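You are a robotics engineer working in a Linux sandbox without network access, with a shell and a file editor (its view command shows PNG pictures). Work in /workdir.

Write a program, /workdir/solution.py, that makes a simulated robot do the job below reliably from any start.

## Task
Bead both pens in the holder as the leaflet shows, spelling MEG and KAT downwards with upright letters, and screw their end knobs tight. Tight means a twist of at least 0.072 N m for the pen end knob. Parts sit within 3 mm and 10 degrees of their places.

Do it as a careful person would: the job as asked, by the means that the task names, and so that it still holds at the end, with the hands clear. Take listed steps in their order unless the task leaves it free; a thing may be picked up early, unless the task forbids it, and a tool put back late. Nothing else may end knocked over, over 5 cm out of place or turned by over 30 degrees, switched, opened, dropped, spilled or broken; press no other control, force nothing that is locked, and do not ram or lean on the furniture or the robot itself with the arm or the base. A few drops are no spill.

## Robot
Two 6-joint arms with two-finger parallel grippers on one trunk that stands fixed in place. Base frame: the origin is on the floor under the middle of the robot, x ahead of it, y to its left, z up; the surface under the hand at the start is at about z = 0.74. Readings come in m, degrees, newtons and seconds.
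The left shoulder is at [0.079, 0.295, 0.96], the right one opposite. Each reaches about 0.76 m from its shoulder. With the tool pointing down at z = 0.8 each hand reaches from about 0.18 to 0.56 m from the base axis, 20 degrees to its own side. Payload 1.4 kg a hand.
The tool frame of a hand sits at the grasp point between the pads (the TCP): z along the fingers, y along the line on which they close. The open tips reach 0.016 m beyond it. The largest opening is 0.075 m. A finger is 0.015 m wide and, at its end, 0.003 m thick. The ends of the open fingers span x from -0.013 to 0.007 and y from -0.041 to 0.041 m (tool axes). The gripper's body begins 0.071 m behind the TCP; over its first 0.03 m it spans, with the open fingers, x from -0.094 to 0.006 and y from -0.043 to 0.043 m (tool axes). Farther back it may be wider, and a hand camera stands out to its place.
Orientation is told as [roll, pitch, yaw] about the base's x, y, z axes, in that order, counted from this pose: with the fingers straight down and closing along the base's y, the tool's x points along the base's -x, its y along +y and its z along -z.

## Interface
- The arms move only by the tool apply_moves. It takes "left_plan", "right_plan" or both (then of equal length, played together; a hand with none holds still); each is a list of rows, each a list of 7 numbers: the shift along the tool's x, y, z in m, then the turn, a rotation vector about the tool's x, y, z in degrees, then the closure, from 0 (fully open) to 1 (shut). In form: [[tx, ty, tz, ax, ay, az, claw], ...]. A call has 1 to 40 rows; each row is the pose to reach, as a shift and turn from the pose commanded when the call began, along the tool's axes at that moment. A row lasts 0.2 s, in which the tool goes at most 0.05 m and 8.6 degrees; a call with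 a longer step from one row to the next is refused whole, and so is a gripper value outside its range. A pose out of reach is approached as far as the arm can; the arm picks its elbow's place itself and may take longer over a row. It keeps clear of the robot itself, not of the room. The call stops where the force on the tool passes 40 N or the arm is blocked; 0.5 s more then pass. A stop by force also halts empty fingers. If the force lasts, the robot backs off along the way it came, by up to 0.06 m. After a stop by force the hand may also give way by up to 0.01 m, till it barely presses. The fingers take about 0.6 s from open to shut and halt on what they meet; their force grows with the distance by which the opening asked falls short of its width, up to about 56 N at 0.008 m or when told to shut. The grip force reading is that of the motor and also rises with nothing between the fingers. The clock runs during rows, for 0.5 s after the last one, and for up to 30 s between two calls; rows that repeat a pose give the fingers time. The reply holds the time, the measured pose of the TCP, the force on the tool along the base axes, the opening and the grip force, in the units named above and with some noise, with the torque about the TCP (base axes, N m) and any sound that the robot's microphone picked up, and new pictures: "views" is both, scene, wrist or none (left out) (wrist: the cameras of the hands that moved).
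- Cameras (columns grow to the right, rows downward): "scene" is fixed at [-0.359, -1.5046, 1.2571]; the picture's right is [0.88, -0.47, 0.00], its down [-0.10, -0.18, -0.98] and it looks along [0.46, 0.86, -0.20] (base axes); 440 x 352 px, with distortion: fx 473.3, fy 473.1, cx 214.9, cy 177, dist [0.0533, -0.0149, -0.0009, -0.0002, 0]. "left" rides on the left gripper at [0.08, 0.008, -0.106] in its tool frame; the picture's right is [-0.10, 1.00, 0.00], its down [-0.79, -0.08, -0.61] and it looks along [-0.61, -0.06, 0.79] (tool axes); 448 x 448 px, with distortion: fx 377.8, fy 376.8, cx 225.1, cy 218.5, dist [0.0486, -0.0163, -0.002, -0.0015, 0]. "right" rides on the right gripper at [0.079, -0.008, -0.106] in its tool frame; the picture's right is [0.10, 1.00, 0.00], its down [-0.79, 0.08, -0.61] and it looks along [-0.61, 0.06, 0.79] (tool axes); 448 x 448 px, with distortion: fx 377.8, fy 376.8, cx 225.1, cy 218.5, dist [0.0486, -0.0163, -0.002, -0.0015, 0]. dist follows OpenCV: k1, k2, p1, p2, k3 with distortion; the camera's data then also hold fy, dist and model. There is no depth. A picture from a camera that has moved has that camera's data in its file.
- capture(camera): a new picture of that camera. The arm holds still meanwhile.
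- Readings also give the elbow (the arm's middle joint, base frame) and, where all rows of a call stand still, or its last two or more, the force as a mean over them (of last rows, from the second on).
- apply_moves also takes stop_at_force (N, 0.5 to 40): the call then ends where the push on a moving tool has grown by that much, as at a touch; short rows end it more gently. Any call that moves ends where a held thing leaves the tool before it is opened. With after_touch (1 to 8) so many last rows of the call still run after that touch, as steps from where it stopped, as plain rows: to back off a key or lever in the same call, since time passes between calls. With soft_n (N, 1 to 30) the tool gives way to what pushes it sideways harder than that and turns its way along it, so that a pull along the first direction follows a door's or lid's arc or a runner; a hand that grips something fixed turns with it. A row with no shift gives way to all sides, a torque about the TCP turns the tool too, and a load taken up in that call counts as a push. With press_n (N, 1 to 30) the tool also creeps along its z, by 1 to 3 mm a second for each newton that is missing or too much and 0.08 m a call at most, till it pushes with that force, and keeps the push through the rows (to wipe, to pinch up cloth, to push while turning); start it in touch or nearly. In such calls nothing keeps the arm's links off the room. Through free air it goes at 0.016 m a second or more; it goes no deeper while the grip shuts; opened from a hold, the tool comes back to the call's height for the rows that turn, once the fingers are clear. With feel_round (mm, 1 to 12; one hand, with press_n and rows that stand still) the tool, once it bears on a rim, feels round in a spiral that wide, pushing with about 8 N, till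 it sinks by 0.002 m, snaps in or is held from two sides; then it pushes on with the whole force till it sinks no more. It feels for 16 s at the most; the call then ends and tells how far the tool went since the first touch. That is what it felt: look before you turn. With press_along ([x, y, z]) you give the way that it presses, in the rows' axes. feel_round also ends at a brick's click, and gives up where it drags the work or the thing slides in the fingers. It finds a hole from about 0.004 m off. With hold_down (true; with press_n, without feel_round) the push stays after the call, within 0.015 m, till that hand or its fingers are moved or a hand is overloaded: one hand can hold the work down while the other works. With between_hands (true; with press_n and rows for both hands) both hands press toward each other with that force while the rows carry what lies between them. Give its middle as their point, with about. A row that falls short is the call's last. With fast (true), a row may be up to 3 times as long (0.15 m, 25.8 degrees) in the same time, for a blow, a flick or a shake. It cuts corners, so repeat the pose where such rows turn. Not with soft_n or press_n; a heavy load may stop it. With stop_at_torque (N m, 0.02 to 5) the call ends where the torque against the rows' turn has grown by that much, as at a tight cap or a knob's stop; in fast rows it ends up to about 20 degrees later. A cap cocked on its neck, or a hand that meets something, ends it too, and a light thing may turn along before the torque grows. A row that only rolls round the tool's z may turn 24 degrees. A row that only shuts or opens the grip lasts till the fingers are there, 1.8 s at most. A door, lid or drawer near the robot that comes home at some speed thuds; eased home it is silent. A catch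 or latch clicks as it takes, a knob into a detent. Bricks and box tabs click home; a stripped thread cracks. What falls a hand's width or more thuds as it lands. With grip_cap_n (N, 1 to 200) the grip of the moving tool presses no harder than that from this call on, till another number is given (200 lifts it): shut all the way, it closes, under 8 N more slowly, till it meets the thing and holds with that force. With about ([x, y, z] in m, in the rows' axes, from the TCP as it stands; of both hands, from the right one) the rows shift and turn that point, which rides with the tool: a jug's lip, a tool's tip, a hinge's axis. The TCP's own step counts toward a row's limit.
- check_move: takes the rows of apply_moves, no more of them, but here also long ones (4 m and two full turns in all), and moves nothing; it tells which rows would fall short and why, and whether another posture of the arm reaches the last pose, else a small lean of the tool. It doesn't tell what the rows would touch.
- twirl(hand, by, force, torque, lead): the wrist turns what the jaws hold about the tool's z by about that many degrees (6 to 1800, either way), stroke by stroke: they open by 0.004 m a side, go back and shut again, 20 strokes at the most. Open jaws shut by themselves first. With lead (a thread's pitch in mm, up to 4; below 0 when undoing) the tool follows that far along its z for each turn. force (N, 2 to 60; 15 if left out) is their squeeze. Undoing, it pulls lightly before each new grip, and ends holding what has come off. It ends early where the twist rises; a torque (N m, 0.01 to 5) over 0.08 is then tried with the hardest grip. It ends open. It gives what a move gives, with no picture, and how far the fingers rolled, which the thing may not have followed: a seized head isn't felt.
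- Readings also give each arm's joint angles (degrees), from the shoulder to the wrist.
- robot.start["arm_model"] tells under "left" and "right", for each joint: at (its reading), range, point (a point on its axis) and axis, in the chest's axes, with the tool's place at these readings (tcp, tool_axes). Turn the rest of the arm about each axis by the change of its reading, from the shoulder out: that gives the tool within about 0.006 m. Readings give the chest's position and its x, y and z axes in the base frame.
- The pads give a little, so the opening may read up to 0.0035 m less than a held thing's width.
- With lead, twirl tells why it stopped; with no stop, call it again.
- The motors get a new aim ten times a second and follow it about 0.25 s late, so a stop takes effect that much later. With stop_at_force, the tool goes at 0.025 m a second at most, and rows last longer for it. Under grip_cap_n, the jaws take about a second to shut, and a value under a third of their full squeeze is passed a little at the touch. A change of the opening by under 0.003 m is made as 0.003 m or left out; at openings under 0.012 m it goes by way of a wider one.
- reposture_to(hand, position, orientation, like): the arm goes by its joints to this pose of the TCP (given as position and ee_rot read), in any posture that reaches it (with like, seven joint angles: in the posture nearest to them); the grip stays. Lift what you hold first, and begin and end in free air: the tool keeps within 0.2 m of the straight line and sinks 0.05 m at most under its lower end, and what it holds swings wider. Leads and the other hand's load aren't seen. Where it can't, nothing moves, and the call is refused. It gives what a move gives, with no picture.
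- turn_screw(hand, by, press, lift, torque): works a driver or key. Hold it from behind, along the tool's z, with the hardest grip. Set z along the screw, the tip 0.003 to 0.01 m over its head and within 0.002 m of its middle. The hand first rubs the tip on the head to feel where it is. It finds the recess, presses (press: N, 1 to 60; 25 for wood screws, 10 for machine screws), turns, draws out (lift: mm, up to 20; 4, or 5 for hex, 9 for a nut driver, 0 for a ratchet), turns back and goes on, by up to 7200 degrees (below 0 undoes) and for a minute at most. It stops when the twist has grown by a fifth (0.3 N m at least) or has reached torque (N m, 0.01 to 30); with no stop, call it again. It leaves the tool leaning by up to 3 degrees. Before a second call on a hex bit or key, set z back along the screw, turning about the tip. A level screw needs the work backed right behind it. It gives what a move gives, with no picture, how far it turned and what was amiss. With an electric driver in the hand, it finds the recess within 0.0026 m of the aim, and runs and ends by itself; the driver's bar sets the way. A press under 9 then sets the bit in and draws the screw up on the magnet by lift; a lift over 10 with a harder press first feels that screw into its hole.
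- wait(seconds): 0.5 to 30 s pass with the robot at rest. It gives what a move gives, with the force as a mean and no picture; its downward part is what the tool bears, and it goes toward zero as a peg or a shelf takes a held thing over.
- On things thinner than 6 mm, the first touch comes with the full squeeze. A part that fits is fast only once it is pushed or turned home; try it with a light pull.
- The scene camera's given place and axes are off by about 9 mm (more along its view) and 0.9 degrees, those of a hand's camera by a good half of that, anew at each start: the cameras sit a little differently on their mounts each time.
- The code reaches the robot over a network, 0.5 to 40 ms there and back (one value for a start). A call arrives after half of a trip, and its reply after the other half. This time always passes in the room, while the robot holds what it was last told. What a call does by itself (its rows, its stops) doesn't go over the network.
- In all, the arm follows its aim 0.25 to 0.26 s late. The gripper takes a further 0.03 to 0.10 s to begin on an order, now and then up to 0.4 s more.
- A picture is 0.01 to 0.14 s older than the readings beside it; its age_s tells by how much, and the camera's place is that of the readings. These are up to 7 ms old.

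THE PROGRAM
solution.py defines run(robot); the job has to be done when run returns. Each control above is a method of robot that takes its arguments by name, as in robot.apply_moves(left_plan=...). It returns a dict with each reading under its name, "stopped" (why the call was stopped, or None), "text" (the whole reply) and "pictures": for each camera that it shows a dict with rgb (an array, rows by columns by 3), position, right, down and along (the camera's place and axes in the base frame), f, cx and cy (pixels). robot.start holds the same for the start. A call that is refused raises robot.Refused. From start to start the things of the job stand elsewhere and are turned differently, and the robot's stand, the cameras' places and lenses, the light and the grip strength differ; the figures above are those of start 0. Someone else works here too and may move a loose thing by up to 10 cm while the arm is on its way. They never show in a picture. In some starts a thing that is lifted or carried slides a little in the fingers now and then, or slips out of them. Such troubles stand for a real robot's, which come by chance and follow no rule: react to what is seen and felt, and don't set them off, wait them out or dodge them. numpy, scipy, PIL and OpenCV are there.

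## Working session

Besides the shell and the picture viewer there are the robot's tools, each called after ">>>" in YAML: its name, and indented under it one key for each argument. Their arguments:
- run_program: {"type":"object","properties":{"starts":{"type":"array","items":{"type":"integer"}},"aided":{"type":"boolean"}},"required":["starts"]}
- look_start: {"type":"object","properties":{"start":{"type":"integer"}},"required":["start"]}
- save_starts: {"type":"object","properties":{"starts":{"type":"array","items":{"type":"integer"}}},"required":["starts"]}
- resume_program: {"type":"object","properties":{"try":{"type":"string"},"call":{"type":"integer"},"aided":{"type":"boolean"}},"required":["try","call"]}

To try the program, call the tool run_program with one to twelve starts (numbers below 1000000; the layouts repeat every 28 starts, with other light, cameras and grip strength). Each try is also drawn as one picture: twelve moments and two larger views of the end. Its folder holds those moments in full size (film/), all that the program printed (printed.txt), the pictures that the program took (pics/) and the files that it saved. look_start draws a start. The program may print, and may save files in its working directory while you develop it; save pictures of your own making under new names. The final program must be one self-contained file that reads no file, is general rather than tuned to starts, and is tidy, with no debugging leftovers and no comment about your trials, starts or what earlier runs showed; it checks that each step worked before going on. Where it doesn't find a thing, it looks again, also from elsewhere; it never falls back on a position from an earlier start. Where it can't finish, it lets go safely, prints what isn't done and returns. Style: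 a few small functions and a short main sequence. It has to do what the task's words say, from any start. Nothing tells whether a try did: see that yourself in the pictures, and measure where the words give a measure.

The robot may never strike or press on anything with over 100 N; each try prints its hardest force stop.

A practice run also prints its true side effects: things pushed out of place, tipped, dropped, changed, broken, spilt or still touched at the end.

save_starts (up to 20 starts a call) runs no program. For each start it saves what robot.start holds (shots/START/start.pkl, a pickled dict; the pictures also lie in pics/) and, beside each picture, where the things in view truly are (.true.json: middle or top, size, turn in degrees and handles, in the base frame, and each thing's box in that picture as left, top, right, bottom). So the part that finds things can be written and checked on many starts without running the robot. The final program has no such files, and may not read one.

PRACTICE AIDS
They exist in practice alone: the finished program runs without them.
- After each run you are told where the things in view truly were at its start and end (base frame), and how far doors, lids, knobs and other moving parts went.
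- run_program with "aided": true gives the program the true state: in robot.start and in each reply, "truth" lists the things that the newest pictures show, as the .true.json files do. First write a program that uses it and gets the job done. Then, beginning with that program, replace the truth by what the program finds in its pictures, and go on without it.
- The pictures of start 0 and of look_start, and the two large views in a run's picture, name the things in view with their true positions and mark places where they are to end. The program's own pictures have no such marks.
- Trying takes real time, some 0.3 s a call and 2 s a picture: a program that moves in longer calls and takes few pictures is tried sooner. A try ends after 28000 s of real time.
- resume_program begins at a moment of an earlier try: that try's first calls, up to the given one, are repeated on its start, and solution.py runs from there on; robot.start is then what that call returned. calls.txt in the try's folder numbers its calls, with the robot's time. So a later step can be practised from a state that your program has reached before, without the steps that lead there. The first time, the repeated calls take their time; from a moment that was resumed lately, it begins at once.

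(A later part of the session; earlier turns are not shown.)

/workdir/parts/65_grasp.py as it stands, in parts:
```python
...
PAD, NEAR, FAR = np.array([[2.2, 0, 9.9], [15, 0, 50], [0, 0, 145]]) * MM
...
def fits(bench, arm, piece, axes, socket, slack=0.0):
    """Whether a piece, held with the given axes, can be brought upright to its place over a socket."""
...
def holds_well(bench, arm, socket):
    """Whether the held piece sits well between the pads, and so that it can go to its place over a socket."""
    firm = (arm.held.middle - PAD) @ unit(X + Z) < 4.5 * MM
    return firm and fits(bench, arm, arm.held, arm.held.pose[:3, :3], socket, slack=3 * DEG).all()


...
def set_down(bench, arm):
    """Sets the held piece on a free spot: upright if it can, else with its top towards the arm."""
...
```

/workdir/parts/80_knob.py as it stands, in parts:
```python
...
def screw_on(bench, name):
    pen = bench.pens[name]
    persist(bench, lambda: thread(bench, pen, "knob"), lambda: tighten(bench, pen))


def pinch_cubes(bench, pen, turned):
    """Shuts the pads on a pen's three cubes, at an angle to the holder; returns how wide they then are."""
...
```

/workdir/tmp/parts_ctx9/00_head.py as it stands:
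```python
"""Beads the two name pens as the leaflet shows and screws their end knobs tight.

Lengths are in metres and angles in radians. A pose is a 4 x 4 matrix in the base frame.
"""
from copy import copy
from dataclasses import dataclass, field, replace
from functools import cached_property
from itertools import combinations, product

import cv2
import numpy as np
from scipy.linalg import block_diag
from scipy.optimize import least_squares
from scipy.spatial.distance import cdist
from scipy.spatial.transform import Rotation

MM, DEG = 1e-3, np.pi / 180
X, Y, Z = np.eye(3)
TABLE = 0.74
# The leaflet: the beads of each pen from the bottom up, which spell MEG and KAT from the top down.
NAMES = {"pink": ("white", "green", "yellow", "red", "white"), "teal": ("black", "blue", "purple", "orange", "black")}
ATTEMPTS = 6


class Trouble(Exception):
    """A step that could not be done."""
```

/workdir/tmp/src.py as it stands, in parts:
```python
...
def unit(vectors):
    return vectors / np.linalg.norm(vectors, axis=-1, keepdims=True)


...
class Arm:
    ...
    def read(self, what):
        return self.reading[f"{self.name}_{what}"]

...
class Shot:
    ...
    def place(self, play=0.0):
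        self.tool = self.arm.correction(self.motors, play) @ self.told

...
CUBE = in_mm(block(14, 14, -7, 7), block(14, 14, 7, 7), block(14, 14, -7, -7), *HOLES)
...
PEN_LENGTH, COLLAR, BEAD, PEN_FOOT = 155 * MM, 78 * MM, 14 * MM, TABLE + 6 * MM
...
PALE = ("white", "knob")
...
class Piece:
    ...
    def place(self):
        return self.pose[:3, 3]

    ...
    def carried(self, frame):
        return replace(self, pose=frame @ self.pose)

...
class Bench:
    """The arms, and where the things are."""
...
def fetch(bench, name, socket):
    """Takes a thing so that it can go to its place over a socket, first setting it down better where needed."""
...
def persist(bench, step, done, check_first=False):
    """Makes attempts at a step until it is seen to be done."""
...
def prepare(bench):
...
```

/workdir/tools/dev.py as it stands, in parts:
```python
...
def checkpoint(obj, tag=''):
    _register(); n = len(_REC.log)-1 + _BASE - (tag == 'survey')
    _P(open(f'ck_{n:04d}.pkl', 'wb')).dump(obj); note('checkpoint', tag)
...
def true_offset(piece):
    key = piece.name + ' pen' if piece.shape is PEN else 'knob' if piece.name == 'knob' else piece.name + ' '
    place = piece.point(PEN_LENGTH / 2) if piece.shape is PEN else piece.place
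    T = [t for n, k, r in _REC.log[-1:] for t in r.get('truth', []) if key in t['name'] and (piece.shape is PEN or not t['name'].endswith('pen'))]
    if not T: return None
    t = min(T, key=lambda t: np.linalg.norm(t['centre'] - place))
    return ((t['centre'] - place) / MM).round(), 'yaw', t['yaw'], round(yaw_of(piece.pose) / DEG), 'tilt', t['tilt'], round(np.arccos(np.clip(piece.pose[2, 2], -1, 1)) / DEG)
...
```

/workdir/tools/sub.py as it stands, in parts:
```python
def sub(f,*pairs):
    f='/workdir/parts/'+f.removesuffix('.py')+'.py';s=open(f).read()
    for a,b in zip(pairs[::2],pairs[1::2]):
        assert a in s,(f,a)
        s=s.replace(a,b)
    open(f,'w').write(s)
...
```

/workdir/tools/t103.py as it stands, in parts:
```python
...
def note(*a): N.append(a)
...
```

```bash
cd /workdir && cat > tmp/q7.py <<'EOF'
import glob,re,sys
for f in sorted(sum([glob.glob(f'/workdir/runs/{p}_*/notes.txt') for p in ('027','029','032')],[])):
    tw=w=hy=None
    for l in open(f):
        m=re.search(r'grasp \w+ (\w+) ([\d.]+) h/t/r/twist/lean \[(.*)\]',l)
        if m: tw=m[3].split()[3]
        m=re.search(r'hold (\w+) .* (0\.0\d+) true .*yaw., (-?[\d.]+)',l)
        if m: w=float(m[2]);hy=float(m[3])
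        m=re.search(r"\] sits (\w+) .*'yaw', (-?[\d.]+), (-?\d+)",l)
        if m and m[1] not in('white','black'):
            y=(float(m[2])+45)%90-45
            L9=int(f.split('start')[1].split('/')[0])%28==9
            if abs(y-(-38 if L9 else 4))>8 or w>.0142 or float(tw)>20: print(f.split('/')[3],l.split()[0],m[1],'twist',tw,'width',w,'held yaw',round((hy+45)%90-45),'sits',round(y))
EOF
python tmp/q7.py
```

```text
027_start79 [904] orange twist 30. width 0.0125 held yaw 1 sits 1
027_start82 [397] purple twist 30. width 0.0133 held yaw 0 sits 0
027_start84 [317] blue twist 24. width 0.0133 held yaw 0 sits -20
027_start84 [429] blue twist 2. width 0.0133 held yaw 0 sits -20
027_start84 [515] blue twist 17. width 0.0133 held yaw 0 sits -20
027_start94 [470] orange twist 38. width 0.0129 held yaw 0 sits -32
029_start122 [420] purple twist 0. width 0.0134 held yaw 7 sits 14
029_start122 [500] orange twist 38. width 0.0128 held yaw 7 sits -26
029_start122 [589] orange twist 14. width 0.0128 held yaw 8 sits -27
029_start87 [456] orange twist 33. width 0.0133 held yaw 7 sits -11
029_start95 [387] blue twist 0. width 0.0131 held yaw 7 sits 40
029_start95 [597] purple twist 10. width 0.0129 held yaw 6 sits -35
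032_start107 [380] green twist 0. width 0.013 held yaw 7 sits 16
032_start108 [498] orange twist 25. width 0.0128 held yaw 6 sits 7
032_start109 [267] green twist 30. width 0.015 held yaw 6 sits -15
032_start49 [459] purple twist 30. width 0.0173 held yaw -21 sits -21
```

```bash
cd /workdir && source tools/sh.sh; sh 032_start109 255 267 | cut -c1-190; echo; sh 029_start95 378 387 | cut -c1-190; echo; sh 029_start95 588 597 | cut -c1-190; echo; sh 029_start122 490 500 | cut -c1-190; cat parts/25_arm.py
```

```text
[256] at [0.7 -0.2 1.4] [-1.5, -1.3, 13.2]
[257] shut 9 0.0217 0.2
[258] shut 200 0.0 41.2
[260] TROUBLE the green piece is not in the fingers
[263] views left [(-13, 50, 1.0), (47, 45, 1.0)]
[267] sits green [0.8 -2.1 -1.2] 0.57 piece 0.0 bare 0.33 true ([118., -273., -98.]), -105.0, -1, 0, 1)

[383] views left [(-21, 50, 1.0), (39, 45, 1.0)]
[387] sits blue [-1. 0.9 -0.4] 0.46 piece 0.0 bare 0.3 true ([-225., 15., -98.]), 40.0, -2, 0, 1)

[593] views left [(-21, 45, 1.0), (39, 45, 1.0)]
[597] sits purple [1.2 1.1 -0.2] 0.52 piece -0.05 bare 0.35 true ([-232., 13., -111.]), 55.0, -11, 0, 2)

[490] over [-3.1 0.7 -2.1] [('or', 0.74, 65.0)]
[491] pressed [2.5 -0.7 -0.6] [-14.1, -1.8, 4.2]
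[492] TROUBLE a move was refused (row 1 steps farther than a row can; nothing moved)
[494] travel right [0.21 -0.31 1.07] gap 2
[496] views left [(-26, 45, 1.0), (-76, 45, 1.0)]
[500] sits orange [1.1 -3. -2.1] 0.42 piece 0.11 bare 0.43 true ([210., -238., -123.]), 64.0, 5, 0, 2)
OPENING = 75 * MM
ROW_SHIFT, ROW_TURN, ROW_BEND = 36 * MM, 7 * DEG, 6 * DEG


class Arm:
    """One arm: its last readings, its calibration and its moves, all in true poses."""

    def __init__(self, robot, name, screens):
        self.robot, self.name, self.reading = robot, name, robot.start
        self.side = 1 if name == "left" else -1
        self.base = np.array(robot.start["chest position"]) + [0.06, 0.3 * self.side, 0]
        self.offsets, self.sag, self.stand = np.zeros(6), np.zeros(6), np.eye(4)
        camera = robot.start["pictures"][name]
        axes = Rotation.from_matrix(np.c_[camera["right"], camera["down"], camera["along"]]).as_matrix()
        self.mount = inverse(self.told) @ pose(camera["position"], axes)
        self.claw, self.held, self.balance, self.screens, self.barred = 0.0, None, np.ones(3), screens, []

    def read(self, what):
        return self.reading[f"{self.name}_{what}"]

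    @property
    def motors(self):
        angles = np.delete(self.read("joint angles"), 2) - [0, 0, 90, 90, 90, 0]
        return angles * [-self.side, 1, 1, 1, self.side, self.side] * DEG

    @property
    def told(self):
        """The tool's pose as the motors tell it."""
        axes = Rotation.from_euler("xyz", self.read("ee_rot"), degrees=True).as_matrix()
        return pose(self.read("position"), axes @ DOWN)

    @property
    def tool(self):
        return self.correction(self.motors) @ self.told

    def bend(self, joints):
        """How far the joints truly lie from their readings: offsets, and sag under the hand's weight."""
        frames = links(self.base, joints)
        levers = [np.cross(frame[..., :3, :3] @ axis, frames[-1][..., :3, 3] - frame[..., :3, 3])[..., 2]
                  for frame, axis in zip(frames, JOINT_AXES)]
        return self.offsets - self.sag * np.stack(levers, -1)

    def correction(self, motors, play=0.0):
        true = self.stand @ links(self.base, motors + self.bend(motors) + play)[-1]
        return true @ inverse(links(self.base, motors)[-1])

    def motors_for(self, tools):
        joints = posture(self.base, inverse(self.stand) @ tools)
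        return joints - self.bend(joints)

    def reaches(self, tools, slack=0.0):
        motors = self.motors_for(tools)
        return ((motors > JOINT_RANGE[0] - slack) & (motors < JOINT_RANGE[1] + slack)).all(-1)

    def play(self, steps, claws=None, **options):
        """Plays rows, given as poses seen from the tool; returns why they were stopped, or None."""
        claws = [self.claw] * len(steps) if claws is None else claws
        rows = np.c_[steps[:, :3, 3], rotation_vector(steps[:, :3, :3]) / DEG, claws]
        try:
            self.reading = self.robot.apply_moves(**{f"{self.name}_plan": rows.tolist()}, **options)
        except self.robot.Refused as refusal:
            raise Trouble(f"a move was refused ({refusal})") from refusal
        self.claw = float(claws[-1])
        return self.reading["stopped"]

    def follow(self, motors, pace=1.0, **options):
        """Goes through postures that lie close together, at a share of the greatest pace and slower at the end."""
        motors = np.r_[np.linspace(self.motors, motors[0], 20), motors]
        tools = links(self.base, motors)[-1]
        steps = inverse(tools[:-1]) @ tools[1:]
        efforts = [np.linalg.norm(steps[:, :3, 3], axis=1) / ROW_SHIFT, np.abs(np.diff(motors[:, :3], axis=0)).max(1) / ROW_BEND,
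                   np.linalg.norm(rotation_vector(steps[:, :3, :3]), axis=1) / ROW_TURN]
        total = np.r_[0, np.cumsum(np.max(efforts, 0))] / pace
        rows_left = np.arange(int(total[-1]) + 3)[::-1]
        stops = total[-1] - rows_left ** 2 / (rows_left + 2 * pace)
        picks = np.searchsorted(total, stops[stops >= 0] - 1e-9)
        for part in np.array_split(picks, len(picks) // 40 + 1):
            stopped = self.play(inverse(self.told) @ tools[part], **options)
            if stopped:
                return stopped

    def glide(self, tool, **options):
        """Goes to a pose by the joints."""
        return self.follow(np.linspace(self.motors, self.motors_for(tool), 200), **options)

    def line(self, tool, pace=0.25, **options):
        """Goes straight to a pose."""
        return self.follow(self.motors_for(between(self.tool, tool, 200)), pace, **options)

    def settle(self, tool, within=0.6 * MM, tries=8):
        """Goes straight to a pose, and nudges the tool while the soft joints leave it off; its height counts half."""
        self.line(tool)
        for _ in range(tries):
            change = difference(self.tool, tool)
            if np.linalg.norm(change[:3] * [1, 1, 0.5]) < within:
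                break
            self.line(shifted(self.tool, 0.6 * change))

    def open_to(self, width, rows=1, **options):
        return self.play(np.tile(np.eye(4), (rows, 1, 1)), [1 - width / OPENING] * rows, **options)

    def look(self):
        self.play(np.eye(4)[None], views="wrist")
        return Shot(self, self.reading["pictures"][self.name])
```

```bash
cd /workdir && cat > tools/ed.py <<'EOF'
from sub import *
sub('65_grasp.py','''    """Whether the held piece sits well between the pads, and so that it can go to its place over a socket."""
    firm = (arm.held.middle - PAD) @ unit(X + Z) < 4.5 * MM
    return firm and fits(''','''    """Whether the held piece sits deep and flat between the pads, and so that it can go to its place over a socket."""
    deep = (arm.held.middle - PAD) @ unit(X + Z) < 4.5 * MM
    flat = arm.held.shape is not CUBE or arm.read("grip_width") < BEAD + MM
    return deep and flat and fits(''')
sub('80_knob.py','''    pen = bench.pens[name]
    persist(bench, lambda: pinch_cubes(bench, pen, 20 * DEG), lambda: abs(pinch_cubes(bench, pen, 0) - BEAD) < 2 * MM, check_first=True)''','''    pen, askew = bench.pens[name], cycle((-20 * DEG, 20 * DEG))
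    persist(bench, lambda: pinch_cubes(bench, pen, next(askew)), lambda: abs(pinch_cubes(bench, pen, 0) - BEAD) < 2 * MM, check_first=True)''')
sub('00_head.py','import product','import cycle, product')
EOF
cd tools && python ed.py && cd .. && cat parts/00_head.py parts/60_travel.py tools/exp30.py tools/build.sh; grep -h "\] hold" runs/0{27,29,32}_*/notes.txt | grep -v "white\|black\|knob\|hold pink\|hold teal" | grep -o " 0.0[0-9]* true" | sort | uniq -c | tr '\n' ' '
```

```text
Traceback (most recent call last):
  File "/workdir/tools/ed.py", line 11, in <module>
    sub('00_head.py','import product','import cycle, product')
    ~~~^^^^^^^^^^^^^^^^^^^^^^^^^^^^^^^^^^^^^^^^^^^^^^^^^^^^^^^
  File "/workdir/tools/sub.py", line 4, in sub
    assert a in s,(f,a)
           ^^^^^^
AssertionError: ('/workdir/parts/00_head.py', 'import product')
grep: runs/027_*/notes.txt: No such file or directory
grep: runs/029_*/notes.txt: No such file or directory
grep: runs/032_*/notes.txt: No such file or directory
```

```bash
cd /workdir && cat parts/00_head.py parts/60_travel.py tools/exp30.py tools/build.sh; grep -h "\] hold" runs/0{27,29,32}_*/notes.txt | grep -v "white\|black\|knob\|hold pink\|hold teal" | grep -o " 0.0[0-9]* true" | sort | uniq -c | tr -s '\n ' ' '
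```

```text
"""Beads the two name pens as the leaflet shows and screws their end knobs tight.

Lengths are in metres and angles in radians. A pose is a 4 x 4 matrix in the base frame.
"""
from copy import copy
from dataclasses import dataclass, field, replace
from functools import cached_property
from itertools import combinations, product

import cv2
import numpy as np
from scipy.linalg import block_diag
from scipy.optimize import least_squares
from scipy.spatial.distance import cdist
from scipy.spatial.transform import Rotation

MM, DEG = 1e-3, np.pi / 180
X, Y, Z = np.eye(3)
TABLE = 0.74
# The leaflet: the beads of each pen from the bottom up, which spell MEG and KAT from the top down.
NAMES = {"pink": ("white", "green", "yellow", "red", "white"), "teal": ("black", "blue", "purple", "orange", "black")}
ATTEMPTS = 6


class Trouble(Exception):
    """A step that could not be done."""


# ---------------------------------------------------------------- keeping clear of things

# The hand as balls: x, y, z and radius in the tool's frame.
FINGER_BALLS = np.vstack([np.interp([0, 0.07, 0.16, 0.28, 0.45, 0.7, 1], [0, 1], [0, 1])[:, None] * np.subtract(root, tip) + tip
                          for tip, root in [((3.5, 1, 11.5, 3), (-6, 12, -55, 14)), ((1, 1, 11.5, 3), (-32, 12, -55, 14)),
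                                            ((-1.5, 1, 11.5, 3), (-62, 12, -55, 14))]]) * MM
BODY_BALLS = np.array([(x, y, -88, 23) for x in (-15, -44, -75) for y in (-27, 0, 27)]
                      + [(-44, 0, -125, 40), (-44, 0, -166, 40), (-95, 0, -170, 36), (86, 0, -114, 21), (55, 0, -122, 14), (25, 0, -126, 14)]) * MM
OWN_ARM = Box(pose(0.08 * Z), np.array([0.05, 0.05, 0.18]))
HIGH, ARMS_APART = 0.97, 50 * MM


def as_balls(arm, motors, width):
    """The centres, in each posture, and the radii of balls that stand for the hand, its load and the forearm."""
    frames = [arm.stand @ frame for frame in links(arm.base, motors + arm.bend(motors))]
    fingers = [(FINGER_BALLS + [0, width / 2, 0, 0]) * [1, side, 1, 1] for side in (1, -1)]
    load = [np.r_[arm.held.point(height), 8 * MM] for height in np.arange(0, np.vstack(arm.held.shape)[:, 2].max(), BEAD)] if arm.held else []
    balls = np.vstack([BODY_BALLS, *load, *fingers])
    forearm = np.linspace(0.4, 1, 5)[:, None] * FOREARM
    centres = [carry(frames[-1], balls[:, :3]), carry(frames[2], forearm), carry(frames[3], WRIST[None] / 2)]
    return np.concatenate(centres, -2), np.r_[balls[:, 3], [35 * MM] * 6]


def clearance(bench, arm, motors, width, but=None):
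    """How far an arm keeps from the things, the other arm and (but for the fingertips) the table, in each posture."""
    centres, radii = as_balls(arm, motors, width)
    other = bench.other(arm)
    balls = np.r_[bench.balls(but), np.column_stack(as_balls(other, other.motors, other.read("grip_width"))) + [0, 0, 0, ARMS_APART]]
    distances = [np.where(radii > 8 * MM, centres[..., 2] - bench.floor(centres), 1)] + [box.distance(centres) for box in bench.boxes(but)]
    distances.append([(cdist(own, balls[:, :3]) - balls[:, 3]).min(1) for own in centres])
    distances.append(np.where(radii < 30 * MM, OWN_ARM.distance(carry(inverse(links(arm.base, motors)[1]), centres)), 1))
    return (np.min(distances, 0) - radii).min(-1)


def lifted(arm, tool, height):
    """The posture for a pose that is raised to some height."""
    return arm.motors_for(raised(tool, max(height - tool[2, 3], 0)))


def best_way(bench, arm, goal, but):
    """The postures on the way to a tool pose that best keeps clear of everything."""
    start, ways = arm.tool, []
    width = max(arm.read("grip_width"), OPENING * (1 - arm.claw))
    for leaving, arriving in product((0, 0.84, HIGH, HIGH + 0.1), repeat=2):
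        stops = np.clip([arm.motors, lifted(arm, start, leaving), lifted(arm, goal, arriving), arm.motors_for(goal)], *JOINT_RANGE)
        motors = np.vstack([np.linspace(a, b, 400) for a, b in zip(stops, stops[1:])])
        gaps = clearance(bench, arm, motors[::16], width, but)
        lengths = np.linalg.norm(np.diff(np.r_[motors[::16], motors[-1:]], axis=0), axis=1)
        ways.append((lengths @ (1 + 300 * np.exp(-gaps / (7 * MM))), gaps.min(), motors))
    gap = min(ways, key=lambda way: way[0])[1]; note('travel', arm.name, goal[:3, 3].round(3), 'gap', round(gap / MM)) if gap < 8 * MM else 0
    return min(ways, key=lambda way: way[0])[-1]


def travel(bench, arm, goal, but=None):
    for _ in range(2):
        if arm.follow(best_way(bench, arm, goal, but)):
            break
        if np.linalg.norm(difference(arm.tool, goal)[:3]) < 25 * MM:
            return
    arm.barred.append(arm.motors_for(goal))
    raise Trouble(f"the {arm.name} arm was held up on its way")


def park(bench, *arms):
    """Draws the arms back, first the one that is less in the thick of things."""
    for arm in sorted(arms or bench.arms, key=lambda arm: -np.linalg.norm(arm.tool[:3, 3] - bench.holder[:3, 3])):
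        if np.linalg.norm(difference(arm.tool, resting(arm))[:3]) > 30 * MM:
            travel(bench, arm, resting(arm))


def experiment(robot):
    if robot.start['t'] > 100:
        bench, n = restore('029_start122', 1466)
        for arm in bench.arms: arm.reading = robot.start
        for name in ('teal', 'pink'): square_cubes(bench, name)
        return final_report(bench)
    bench = Bench(robot); prepare(bench)
    note('STEP'); checkpoint((bench, 14), 'step')
    far = max([p for p in bench.pieces if p.name in ('white', 'orange') and not p.crowded and np.linalg.norm(p.place - bench.holder[:3, 3]) < .45], key=lambda p: span(bench.right, p.place))
    bench.pieces = [p for p in bench.pieces if p is far or p.name != far.name]
    try:
        arm = fetch(bench, far.name, bench.sockets['pink']); note('GOT', arm.name, true_offset(arm.held.carried(arm.tool)))
        set_down(bench, arm)
    except Trouble as t: note('TROUBLE', t)
#!/bin/bash
# build.sh [experiment file]: development build
cd /workdir; cat parts/*.py tools/dev.py $1 > solution.py; python3 -m py_compile solution.py
 14 0.0125 true 8 0.0126 true 3 0.0127 true 39 0.0128 true 239 0.0129 true 124 0.013 true 86 0.0131 true 18 0.0132 true 141 0.0133 true 67 0.0134 true 21 0.0135 true 1 0.0173 true 3 0.0176 true 1 0.0177 true 
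```

```bash
cd /workdir && sed -i 's/from itertools import combinations, product/from itertools import combinations, cycle, product/' parts/00_head.py && cat > tools/exp33.py <<'EOF'


def experiment(robot):
    bench = Bench(robot); prepare(bench)
    note('STEP'); checkpoint((bench, 14), 'step')
    T = [t for n, k, r in [robot.log[0]] for t in r.get('truth', [])]
    near = lambda p, q: np.linalg.norm(p.place[:2] - q) < .04
    name = 'white'
    for q in ((.758, -.046), (.353, -.289), (.36, -.19)):
        hit = [p for p in bench.pieces if near(p, q) and p.name in PALE]
        if hit:
            bench.pieces = [p for p in bench.pieces if p is hit[0] or p.name not in PALE]; break
    else:
        name = 'purple'
    try:
        arm = fetch(bench, name, bench.sockets['pink' if name == 'white' else 'teal']); note('GOT', arm.name, true_offset(arm.held.carried(arm.tool)))
        set_down(bench, arm)
    except Trouble as t: note('TROUBLE', t)
EOF
tools/build.sh tools/exp33.py
```

```text
(no output)
```

>>> run_program:
  starts: [108,123,107,49]
  aided: true

```text
start 108: the program ran to its end; ended at 175 s after 82 calls; force stops 0; side effects: none; picture: runs/033_start108/film.png
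truly, at the start (base frame, m): pink pen middle [0.566, 0.234, 0.823], turned -104.0 degrees; white round bead middle [0.65, 0.054, 0.747], turned 168.0 degrees; green letter bead middle [0.383, -0.148, 0.747], turned 127.0 degrees; yellow letter bead middle [0.276, -0.082, 0.747], turned 65.0 degrees; red letter bead middle [0.578, 0.107, 0.747], turned -63.0 degrees; white round bead middle [0.353, -0.289, 0.747], turned -150.0 degrees; teal pen middle [0.5, 0.253, 0.823], turned -104.0 degrees; black round bead middle [0.443, -0.055, 0.747], turned -31.0 degrees; blue letter bead middle [0.618, -0.236, 0.747], turned 164.0 degrees; purple letter bead middle [0.414, 0.052, 0.747], turned -158.0 degrees; orange letter bead middle [0.743, -0.158, 0.747], turned -100.0 degrees; black round bead middle [0.48, 0.169, 0.747], turned -173.0 degrees; pen end knob middle [0.349, -0.001, 0.748], turned 118.0 degrees; pen end knob middle [0.453, -0.212, 0.756], turned 90.0 degrees; pen rack middle [0.532, 0.242, 0.76], turned -104.0 degrees; brown leather cuff middle [0.53, -0.412, 0.759], turned 0.0 degrees
truly, at the end (base frame, m): pink pen middle [0.566, 0.234, 0.823], turned -104.0 degrees; white round bead middle [0.65, 0.054, 0.747], turned 168.0 degrees; green letter bead middle [0.383, -0.148, 0.747], turned 127.0 degrees; yellow letter bead middle [0.276, -0.082, 0.747], turned 65.0 degrees; white round bead middle [0.274, 0.01, 0.747], turned -91.0 degrees; teal pen middle [0.5, 0.253, 0.823], turned -104.0 degrees; black round bead middle [0.443, -0.055, 0.747], turned -31.0 degrees; blue letter bead middle [0.618, -0.236, 0.747], turned 164.0 degrees; purple letter bead middle [0.414, 0.052, 0.747], turned -158.0 degrees; orange letter bead middle [0.743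, -0.158, 0.747], turned -100.0 degrees; black round bead middle [0.48, 0.169, 0.747], turned -173.0 degrees; pen end knob middle [0.349, -0.001, 0.748], turned 118.0 degrees; pen end knob middle [0.453, -0.212, 0.756], turned 90.0 degrees; teal round bead middle [0.491, -0.136, 0.755], turned 90.0 degrees; bead peg board middle [0.51, -0.155, 0.746], turned -90.0 degrees; pink letter bead middle [0.567, -0.174, 0.755], turned -90.0 degrees
real 354 s; 322 MB; pictures 38

start 123: the program ran to its end; ended at 295 s after 155 calls; force stops 0; side effects: none; picture: runs/033_start123/film.png
truly, at the start (base frame, m): pink pen middle [0.567, 0.341, 0.823], turned -97.0 degrees; white round bead middle [0.404, 0.156, 0.747], turned 26.0 degrees; green letter bead middle [0.412, -0.068, 0.747], turned -100.0 degrees; yellow letter bead middle [0.499, -0.164, 0.747], turned 107.0 degrees; red letter bead middle [0.468, 0.086, 0.747], turned 4.0 degrees; white round bead middle [0.758, -0.046, 0.747], turned 16.0 degrees; teal pen middle [0.499, 0.352, 0.823], turned -97.0 degrees; black round bead middle [0.676, 0.026, 0.747], turned -32.0 degrees; blue letter bead middle [0.443, -0.03, 0.747], turned 58.0 degrees; purple letter bead middle [0.665, 0.239, 0.747], turned 87.0 degrees; orange letter bead middle [0.614, -0.161, 0.747], turned -63.0 degrees; black round bead middle [0.63, -0.004, 0.755], turned 99.0 degrees; pen end knob middle [0.492, 0.045, 0.748], turned 13.0 degrees; pen end knob middle [0.503, -0.112, 0.756], turned 90.0 degrees; pen rack middle [0.532, 0.345, 0.76], turned -97.0 degrees; brown leather cuff middle [0.58, -0.312, 0.759], turned 0.0 degrees
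truly, at the end (base frame, m): pink pen middle [0.567, 0.341, 0.823], turned -97.0 degrees; white round bead middle [0.404, 0.156, 0.747], turned 26.0 degrees; green letter bead middle [0.412, -0.068, 0.747], turned -100.0 degrees; yellow letter bead middle [0.499, -0.164, 0.747], turned 107.0 degrees; red letter bead middle [0.468, 0.086, 0.747], turned 4.0 degrees; white round bead middle [0.325, 0.111, 0.747], turned 99.0 degrees; teal pen middle [0.499, 0.352, 0.823], turned -97.0 degrees; black round bead middle [0.676, 0.026, 0.747], turned -32.0 degrees; blue letter bead middle [0.443, -0.03, 0.747], turned 58.0 degrees; purple letter bead middle [0.665, 0.239, 0.747], turned 87.0 degrees; orange letter bead middle [0.614, -0.161, 0.747], turned -63.0 degrees; black round bead middle [0.63, -0.004, 0.755], turned 99.0 degrees; pen end knob middle [0.492, 0.045, 0.748], turned 13.0 degrees; pen end knob middle [0.503, -0.112, 0.756], turned 90.0 degrees; teal round bead middle [0.541, -0.036, 0.755], turned 90.0 degrees; bead peg board middle [0.56, -0.055, 0.746], turned -90.0 degrees
real 582 s; 322 MB; pictures 53

start 107: the program ran to its end; ended at 171 s after 88 calls; force stops 0; side effects: none; picture: runs/033_start107/film.png
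truly, at the start (base frame, m): pink pen middle [0.534, 0.185, 0.823], turned -85.0 degrees; white round bead middle [0.453, 0.102, 0.747], turned 71.0 degrees; green letter bead middle [0.353, -0.309, 0.747], turned -114.0 degrees; yellow letter bead middle [0.627, -0.196, 0.747], turned 103.0 degrees; red letter bead middle [0.579, -0.035, 0.747], turned 42.0 degrees; white round bead middle [0.349, -0.191, 0.747], turned -78.0 degrees; teal pen middle [0.465, 0.182, 0.823], turned -85.0 degrees; black round bead middle [0.674, 0.038, 0.747], turned 6.0 degrees; blue letter bead middle [0.476, -0.328, 0.747], turned 7.0 degrees; purple letter bead middle [0.372, -0.11, 0.747], turned -80.0 degrees; orange letter bead middle [0.692, -0.227, 0.747], turned -92.0 degrees; black round bead middle [0.329, -0.138, 0.747], turned -138.0 degrees; pen end knob middle [0.354, 0.019, 0.748], turned -19.0 degrees; pen end knob middle [0.453, -0.262, 0.756], turned 90.0 degrees; pen rack middle [0.499, 0.182, 0.76], turned -85.0 degrees; teal round bead middle [0.491, -0.186, 0.755], turned 90.0 degrees
truly, at the end (base frame, m): pink pen middle [0.534, 0.185, 0.823], turned -85.0 degrees; white round bead middle [0.453, 0.102, 0.747], turned 71.0 degrees; green letter bead middle [0.353, -0.309, 0.747], turned -114.0 degrees; yellow letter bead middle [0.627, -0.196, 0.747], turned 103.0 degrees; red letter bead middle [0.579, -0.035, 0.747], turned 42.0 degrees; white round bead middle [0.27, 0.072, 0.748], turned -71.0 degrees; teal pen middle [0.465, 0.182, 0.823], turned -85.0 degrees; black round bead middle [0.674, 0.038, 0.747], turned 6.0 degrees; blue letter bead middle [0.476, -0.328, 0.747], turned 7.0 degrees; purple letter bead middle [0.372, -0.11, 0.747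], turned -80.0 degrees; orange letter bead middle [0.692, -0.227, 0.747], turned -92.0 degrees; black round bead middle [0.329, -0.138, 0.747], turned -138.0 degrees; pen end knob middle [0.354, 0.019, 0.748], turned -19.0 degrees; pen end knob middle [0.453, -0.262, 0.756], turned 90.0 degrees; pen rack middle [0.499, 0.182, 0.76], turned -85.0 degrees; teal round bead middle [0.491, -0.186, 0.755], turned 90.0 degrees
real 327 s; 322 MB; pictures 38

start 49: the program ran to its end; ended at 165 s after 84 calls; force stops 0; side effects: none; picture: runs/033_start49/film.png
truly, at the start (base frame, m): pink pen middle [0.547, 0.267, 0.823], turned -73.0 degrees; white round bead middle [0.468, 0.165, 0.747], turned 119.0 degrees; green letter bead middle [0.454, -0.261, 0.747], turned -174.0 degrees; yellow letter bead middle [0.389, -0.094, 0.747], turned 150.0 degrees; red letter bead middle [0.426, 0.022, 0.747], turned 113.0 degrees; white round bead middle [0.635, -0.215, 0.747], turned 90.0 degrees; teal pen middle [0.48, 0.249, 0.823], turned -73.0 degrees; black round bead middle [0.338, -0.002, 0.747], turned -110.0 degrees; blue letter bead middle [0.398, -0.237, 0.747], turned -45.0 degrees; purple letter bead middle [0.57, 0.011, 0.747], turned -43.0 degrees; orange letter bead middle [0.333, -0.152, 0.747], turned 129.0 degrees; black round bead middle [0.623, 0.13, 0.747], turned -123.0 degrees; pen end knob middle [0.397, 0.07, 0.748], turned -68.0 degrees; pen end knob middle [0.453, -0.212, 0.756], turned 90.0 degrees; pen rack middle [0.514, 0.257, 0.76], turned -73.0 degrees; teal round bead middle [0.491, -0.136, 0.755], turned 90.0 degrees
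truly, at the end (base frame, m): pink pen middle [0.547, 0.267, 0.823], turned -73.0 degrees; white round bead middle [0.468, 0.165, 0.747], turned 119.0 degrees; green letter bead middle [0.454, -0.261, 0.747], turned -174.0 degrees; yellow letter bead middle [0.389, -0.094, 0.747], turned 150.0 degrees; red letter bead middle [0.426, 0.022, 0.747], turned 113.0 degrees; white round bead middle [0.635, -0.215, 0.747], turned 90.0 degrees; teal pen middle [0.48, 0.249, 0.823], turned -73.0 degrees; black round bead middle [0.338, -0.002, 0.747], turned -110.0 degrees; blue letter bead middle [0.398, -0.237, 0.747], turned -45.0 degrees; purple letter bead middle [0.272, 0.065, 0.747], turned -63.0 degrees; orange letter bead middle [0.333, -0.152, 0.747], turned 129.0 degrees; black round bead middle [0.623, 0.13, 0.747], turned -123.0 degrees; pen end knob middle [0.397, 0.07, 0.748], turned -68.0 degrees; pen end knob middle [0.453, -0.212, 0.756], turned 90.0 degrees; teal round bead middle [0.491, -0.136, 0.755], turned 90.0 degrees; pen rack middle [0.514, 0.257, 0.76], turned -73.0 degrees
real 346 s; 322 MB; pictures 38
```

```bash
cd /workdir; for s in 108 123 107 49; do echo == $s; sed -n '/STEP/,$p' runs/033_start$s/notes.txt | grep -v "checkpoint\|views\|drawn" | cut -c1-170; done
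```

```text
== 108
[64] STEP
[64]   grasp left white 8.7 h/t/r/twist/lean [-101.   45.  -30.    0.  -47.]
[64]   grasp right white 3.4 h/t/r/twist/lean [ 49. -35.   0.   0.  50.]
[70] examine white -> white [ 0.346  -0.2907  0.7449] [ 7.7  1.1 -0.2] up 1.0 0.4 true (array([7., 2., 2.]), 'yaw', -150.0, 4, 'tilt', 0, 0)
[70]   grasp right white 0.8 h/t/r/twist/lean [14. 45.  0.  0. 45.]
[72] pick white [ 0.2 -0.8 -0.3] 0.48 0.4
[74]   at [ 0.5  0.2 -0.3] [-0.4, -1.6, 3.7]
[75]   shut 9 0.0151 11.4
[76]   shut 200 0.0145 54.4
[78]   hole white 0.1 0.04 0
[78] hold white [ 3.5  0.1 10.3] moved [1.1 0.1 0.9 0.  0.  0. ] 0.43 0.0145 true (array([7., 2., 4.]), 'yaw', -148.0, 4, 'tilt', 0, 0)
[78] GOT right (array([7., 2., 4.]), 'yaw', -148.0, 4, 'tilt', 0, 0)
[78] set down white [0.2686 0.0094 0.747 ] 0.1 h/t/r/slant [15. 45.  0.  0.]
== 123
[64] STEP
[64]   grasp left white inf h/t/r/twist/lean [-164.  -40.    0.    0.  -77.]
[64]   grasp right white 46.4 h/t/r/twist/lean [ 36.  65.  60.   0. -71.]
[70] examine white -> white [ 0.754  -0.049   0.7477] [-2.1  0.6 -0.4] up 1.0 0.51 true (array([ 4.,  3., -1.]), 'yaw', 16.0, 1, 'tilt', 0, 0)
[70]   grasp right white 46.7 h/t/r/twist/lean [31. 65. 60.  0. 47.]
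[70] draw white 2.9 h/t/r [20. 65. 75.] [ 19.3147  91.2475 -59.6609 -96.3693  19.8603  83.631 ]
[70] travel right [ 0.751 -0.044  0.784] gap 8
[75]   over [-1.8 -1.7 -3.8] [ 0.2 -0.7  8.2] [('wh', 0.74, 16.0)]
[93]   grasp left white inf h/t/r/twist/lean [  1. -40.   0.   0. -40.]
[93]   grasp right white 6.6 h/t/r/twist/lean [21. 45.  0.  0. 45.]
[99] examine white -> white [ 0.6862 -0.1026  0.7473] [-6.4 -2.3 -0.4] up 1.0 0.5 true (array([ 7.,  6., -0.]), 'yaw', 14.0, -1, 'tilt', 0, 0)
[99]   grasp right white 6.4 h/t/r/twist/lean [29. 45.  0.  0. 45.]
[101] pick white [-0.6  1.1  0.2] 0.49 0.5
[105]   at [ 0.6 -0.1 -0.9] [0.9, 0.8, 1.6]
[106]   shut 9 0.0153 11.0
[107]   shut 200 0.0147 50.8
[109]   hole white 0.1 0.11 85
[109] hold white [1.8 0.2 8.4] moved [  -0.2    0.2   -0.5  -27.2   76.9 -135.3] 0.5 0.0147 true (array([ 8.,  5., -1.]), 'yaw', 13.0, 152, 'tilt', 0, 85)
[109] set down white [ 0.3199 -0.1118  0.747 ] 5.5 h/t/r/slant [45. 40. 15. 90.]
[117]   grasp left white 7.4 h/t/r/twist/lean [-148.   40.    0.    0.  -49.]
[117]   grasp right white 6.4 h/t/r/twist/lean [ 32.  40.   0.   0. -51.]
[123] examine white -> white [ 0.3231 -0.1081  0.7485] [ 2.9  2.4 -1.6] up 1.0 0.64 true (array([ 6.,  4., -2.]), 'yaw', 74.0, -14, 'tilt', 0, 0)
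[123]   grasp right white 6.0 h/t/r/twist/lean [36. 20.  0.  0. 20.]
[125] pick white [-0.2  1.   0.6] 0.65 0.64
[128]   at [-0.1  0.4  0.3] [-1.8, -0.5, 1.2]
[129]   shut 9 0.0154 11.7
[130]   shut 200 0.015 51.4
[132] hold white [ 2.7  0.5 10.3] moved [0.3 0.5 0.2 0.  0.  0. ] 0.47 0.015 true (array([ 6.,  3., -2.]), 'yaw', 74.0, -13, 'tilt', 0, 1)
[132] set down white [ 0.3199 -0.1118  0.747 ] 0.0 h/t/r/slant [ 0. 20.  0.  0.]
[137]   grasp left white 0.1 h/t/r/twist/lean [-54.  35.   0.   0.  35.]
[137]   grasp right white 6.0 h/t/r/twist/lean [36. 15.  0.  0. 15.]
[143] examine white -> white [ 0.3204 -0.1117  0.7463] [ 0.7  0.4 -2.1] up 1.0 0.69 true (array([6., 3., 1.]), 'yaw', 73.0, -2, 'tilt', 0, 0)
[143]   grasp left white 0.1 h/t/r/twist/lean [-62.  35.   0.   0.  35.]
[145] pick white [ 0.3  0.4 -0.5] 0.54 0.69
[147]   at [-0.1 -0.6  0.3] [-0.5, -0.3, 2.2]
[148]   shut 9 0.0156 11.8
[149]   shut 200 0.0151 51.5
[151] hold white [ 1.5 -0.2  9.2] moved [-1.3 -0.2 -0.6  0.   0.   0. ] 0.53 0.0151 true (array([5., 2., 1.]), 'yaw', 73.0, -2, 'tilt', 0, 0)
[151] GOT left (array([5., 2., 1.]), 'yaw', 73.0, -2, 'tilt', 0, 0)
[151] set down white [0.3209 0.1082 0.747 ] 0.0 h/t/r/slant [ 0. 35.  0.  0.]
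== 107
[64] STEP
[64]   grasp left white 0.1 h/t/r/twist/lean [-54.  35.   0.   0.  35.]
[64]   grasp right white 0.4 h/t/r/twist/lean [16. 40.  0.  0. 40.]
[70] examine white -> white [ 0.3724 -0.1865  0.7395] [ 5.1  3.1 -7.7] up 1.0 0.69 true (array([-23.,  -4.,   7.]), 'yaw', -78.0, -5, 'tilt', 0, 0)
[70]   grasp left white 0.1 h/t/r/twist/lean [-55.  35.   0.   0.  35.]
[72] pick white [1.6 0.8 0.5] 0.61 0.69
[79]   at [-0.6  1.   1. ] [-5.1, 7.0, 20.3]
[80]   shut 9 0.0149 12.1
[81]   shut 200 0.0143 52.1
[83]   hole white 0.2 0.18 15
[83] hold white [ 4.1  1.1 13.2] moved [ 2.4  1.1  1.9  0.  13.5  0. ] 0.47 0.0143 true (array([-25.,  -4.,   6.]), 'yaw', -76.0, -4, 'tilt', 2, 12)
[83] GOT left (array([-25.,  -4.,   6.]), 'yaw', -76.0, -4, 'tilt', 2, 12)
[83] set down white [0.2929 0.0818 0.747 ] 0.1 h/t/r/slant [-15.  45.   0.   3.]
== 49
[64] STEP
[64]   grasp left purple 6.4 h/t/r/twist/lean [-43.  30.   0.   0.  30.]
[64]   grasp right purple 7.0 h/t/r/twist/lean [37. 30.  0. 10. 30.]
[64] travel left [0.572 0.046 0.787] gap 8
[70]   read [('purple', 3, np.float64(1.0), 60), ('purple', 3, np.float64(-1.0), 34), ('blue', 45, np.float64(-1.0), 29)]
[70] examine purple -> purple [0.5727 0.0094 0.7441] [ 0.8 -3.9 -1.5] up 1.0 0.78 true (array([-3.,  2.,  3.]), 'yaw', -43.0, 46, 'tilt', 0, 0)
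[70]   grasp left purple 5.1 h/t/r/twist/lean [-44.  30.   0.   0.  30.]
[72] pick purple [ 1.7  2.4 -0.9] 0.76 0.78
[76]   at [0.  0.1 1.5] [-7.2, 3.0, 6.3]
[77]   shut 9 0.0138 11.8
[78]   shut 200 0.0134 55.0
[80] hold purple [ 3.  -0.2 11.4] moved [ 0.2 -0.2  0.2  0.   0.   0. ] 0.75 0.0134 true (array([-3.,  1.,  2.]), 'yaw', -43.0, 46, 'tilt', 0, 0)
[80] GOT left (array([-3.,  1.,  2.]), 'yaw', -43.0, 46, 'tilt', 0, 0)
[80] set down purple [0.2743 0.0621 0.747 ] 0.0 h/t/r/slant [-15.  30.   0.   0.]
```

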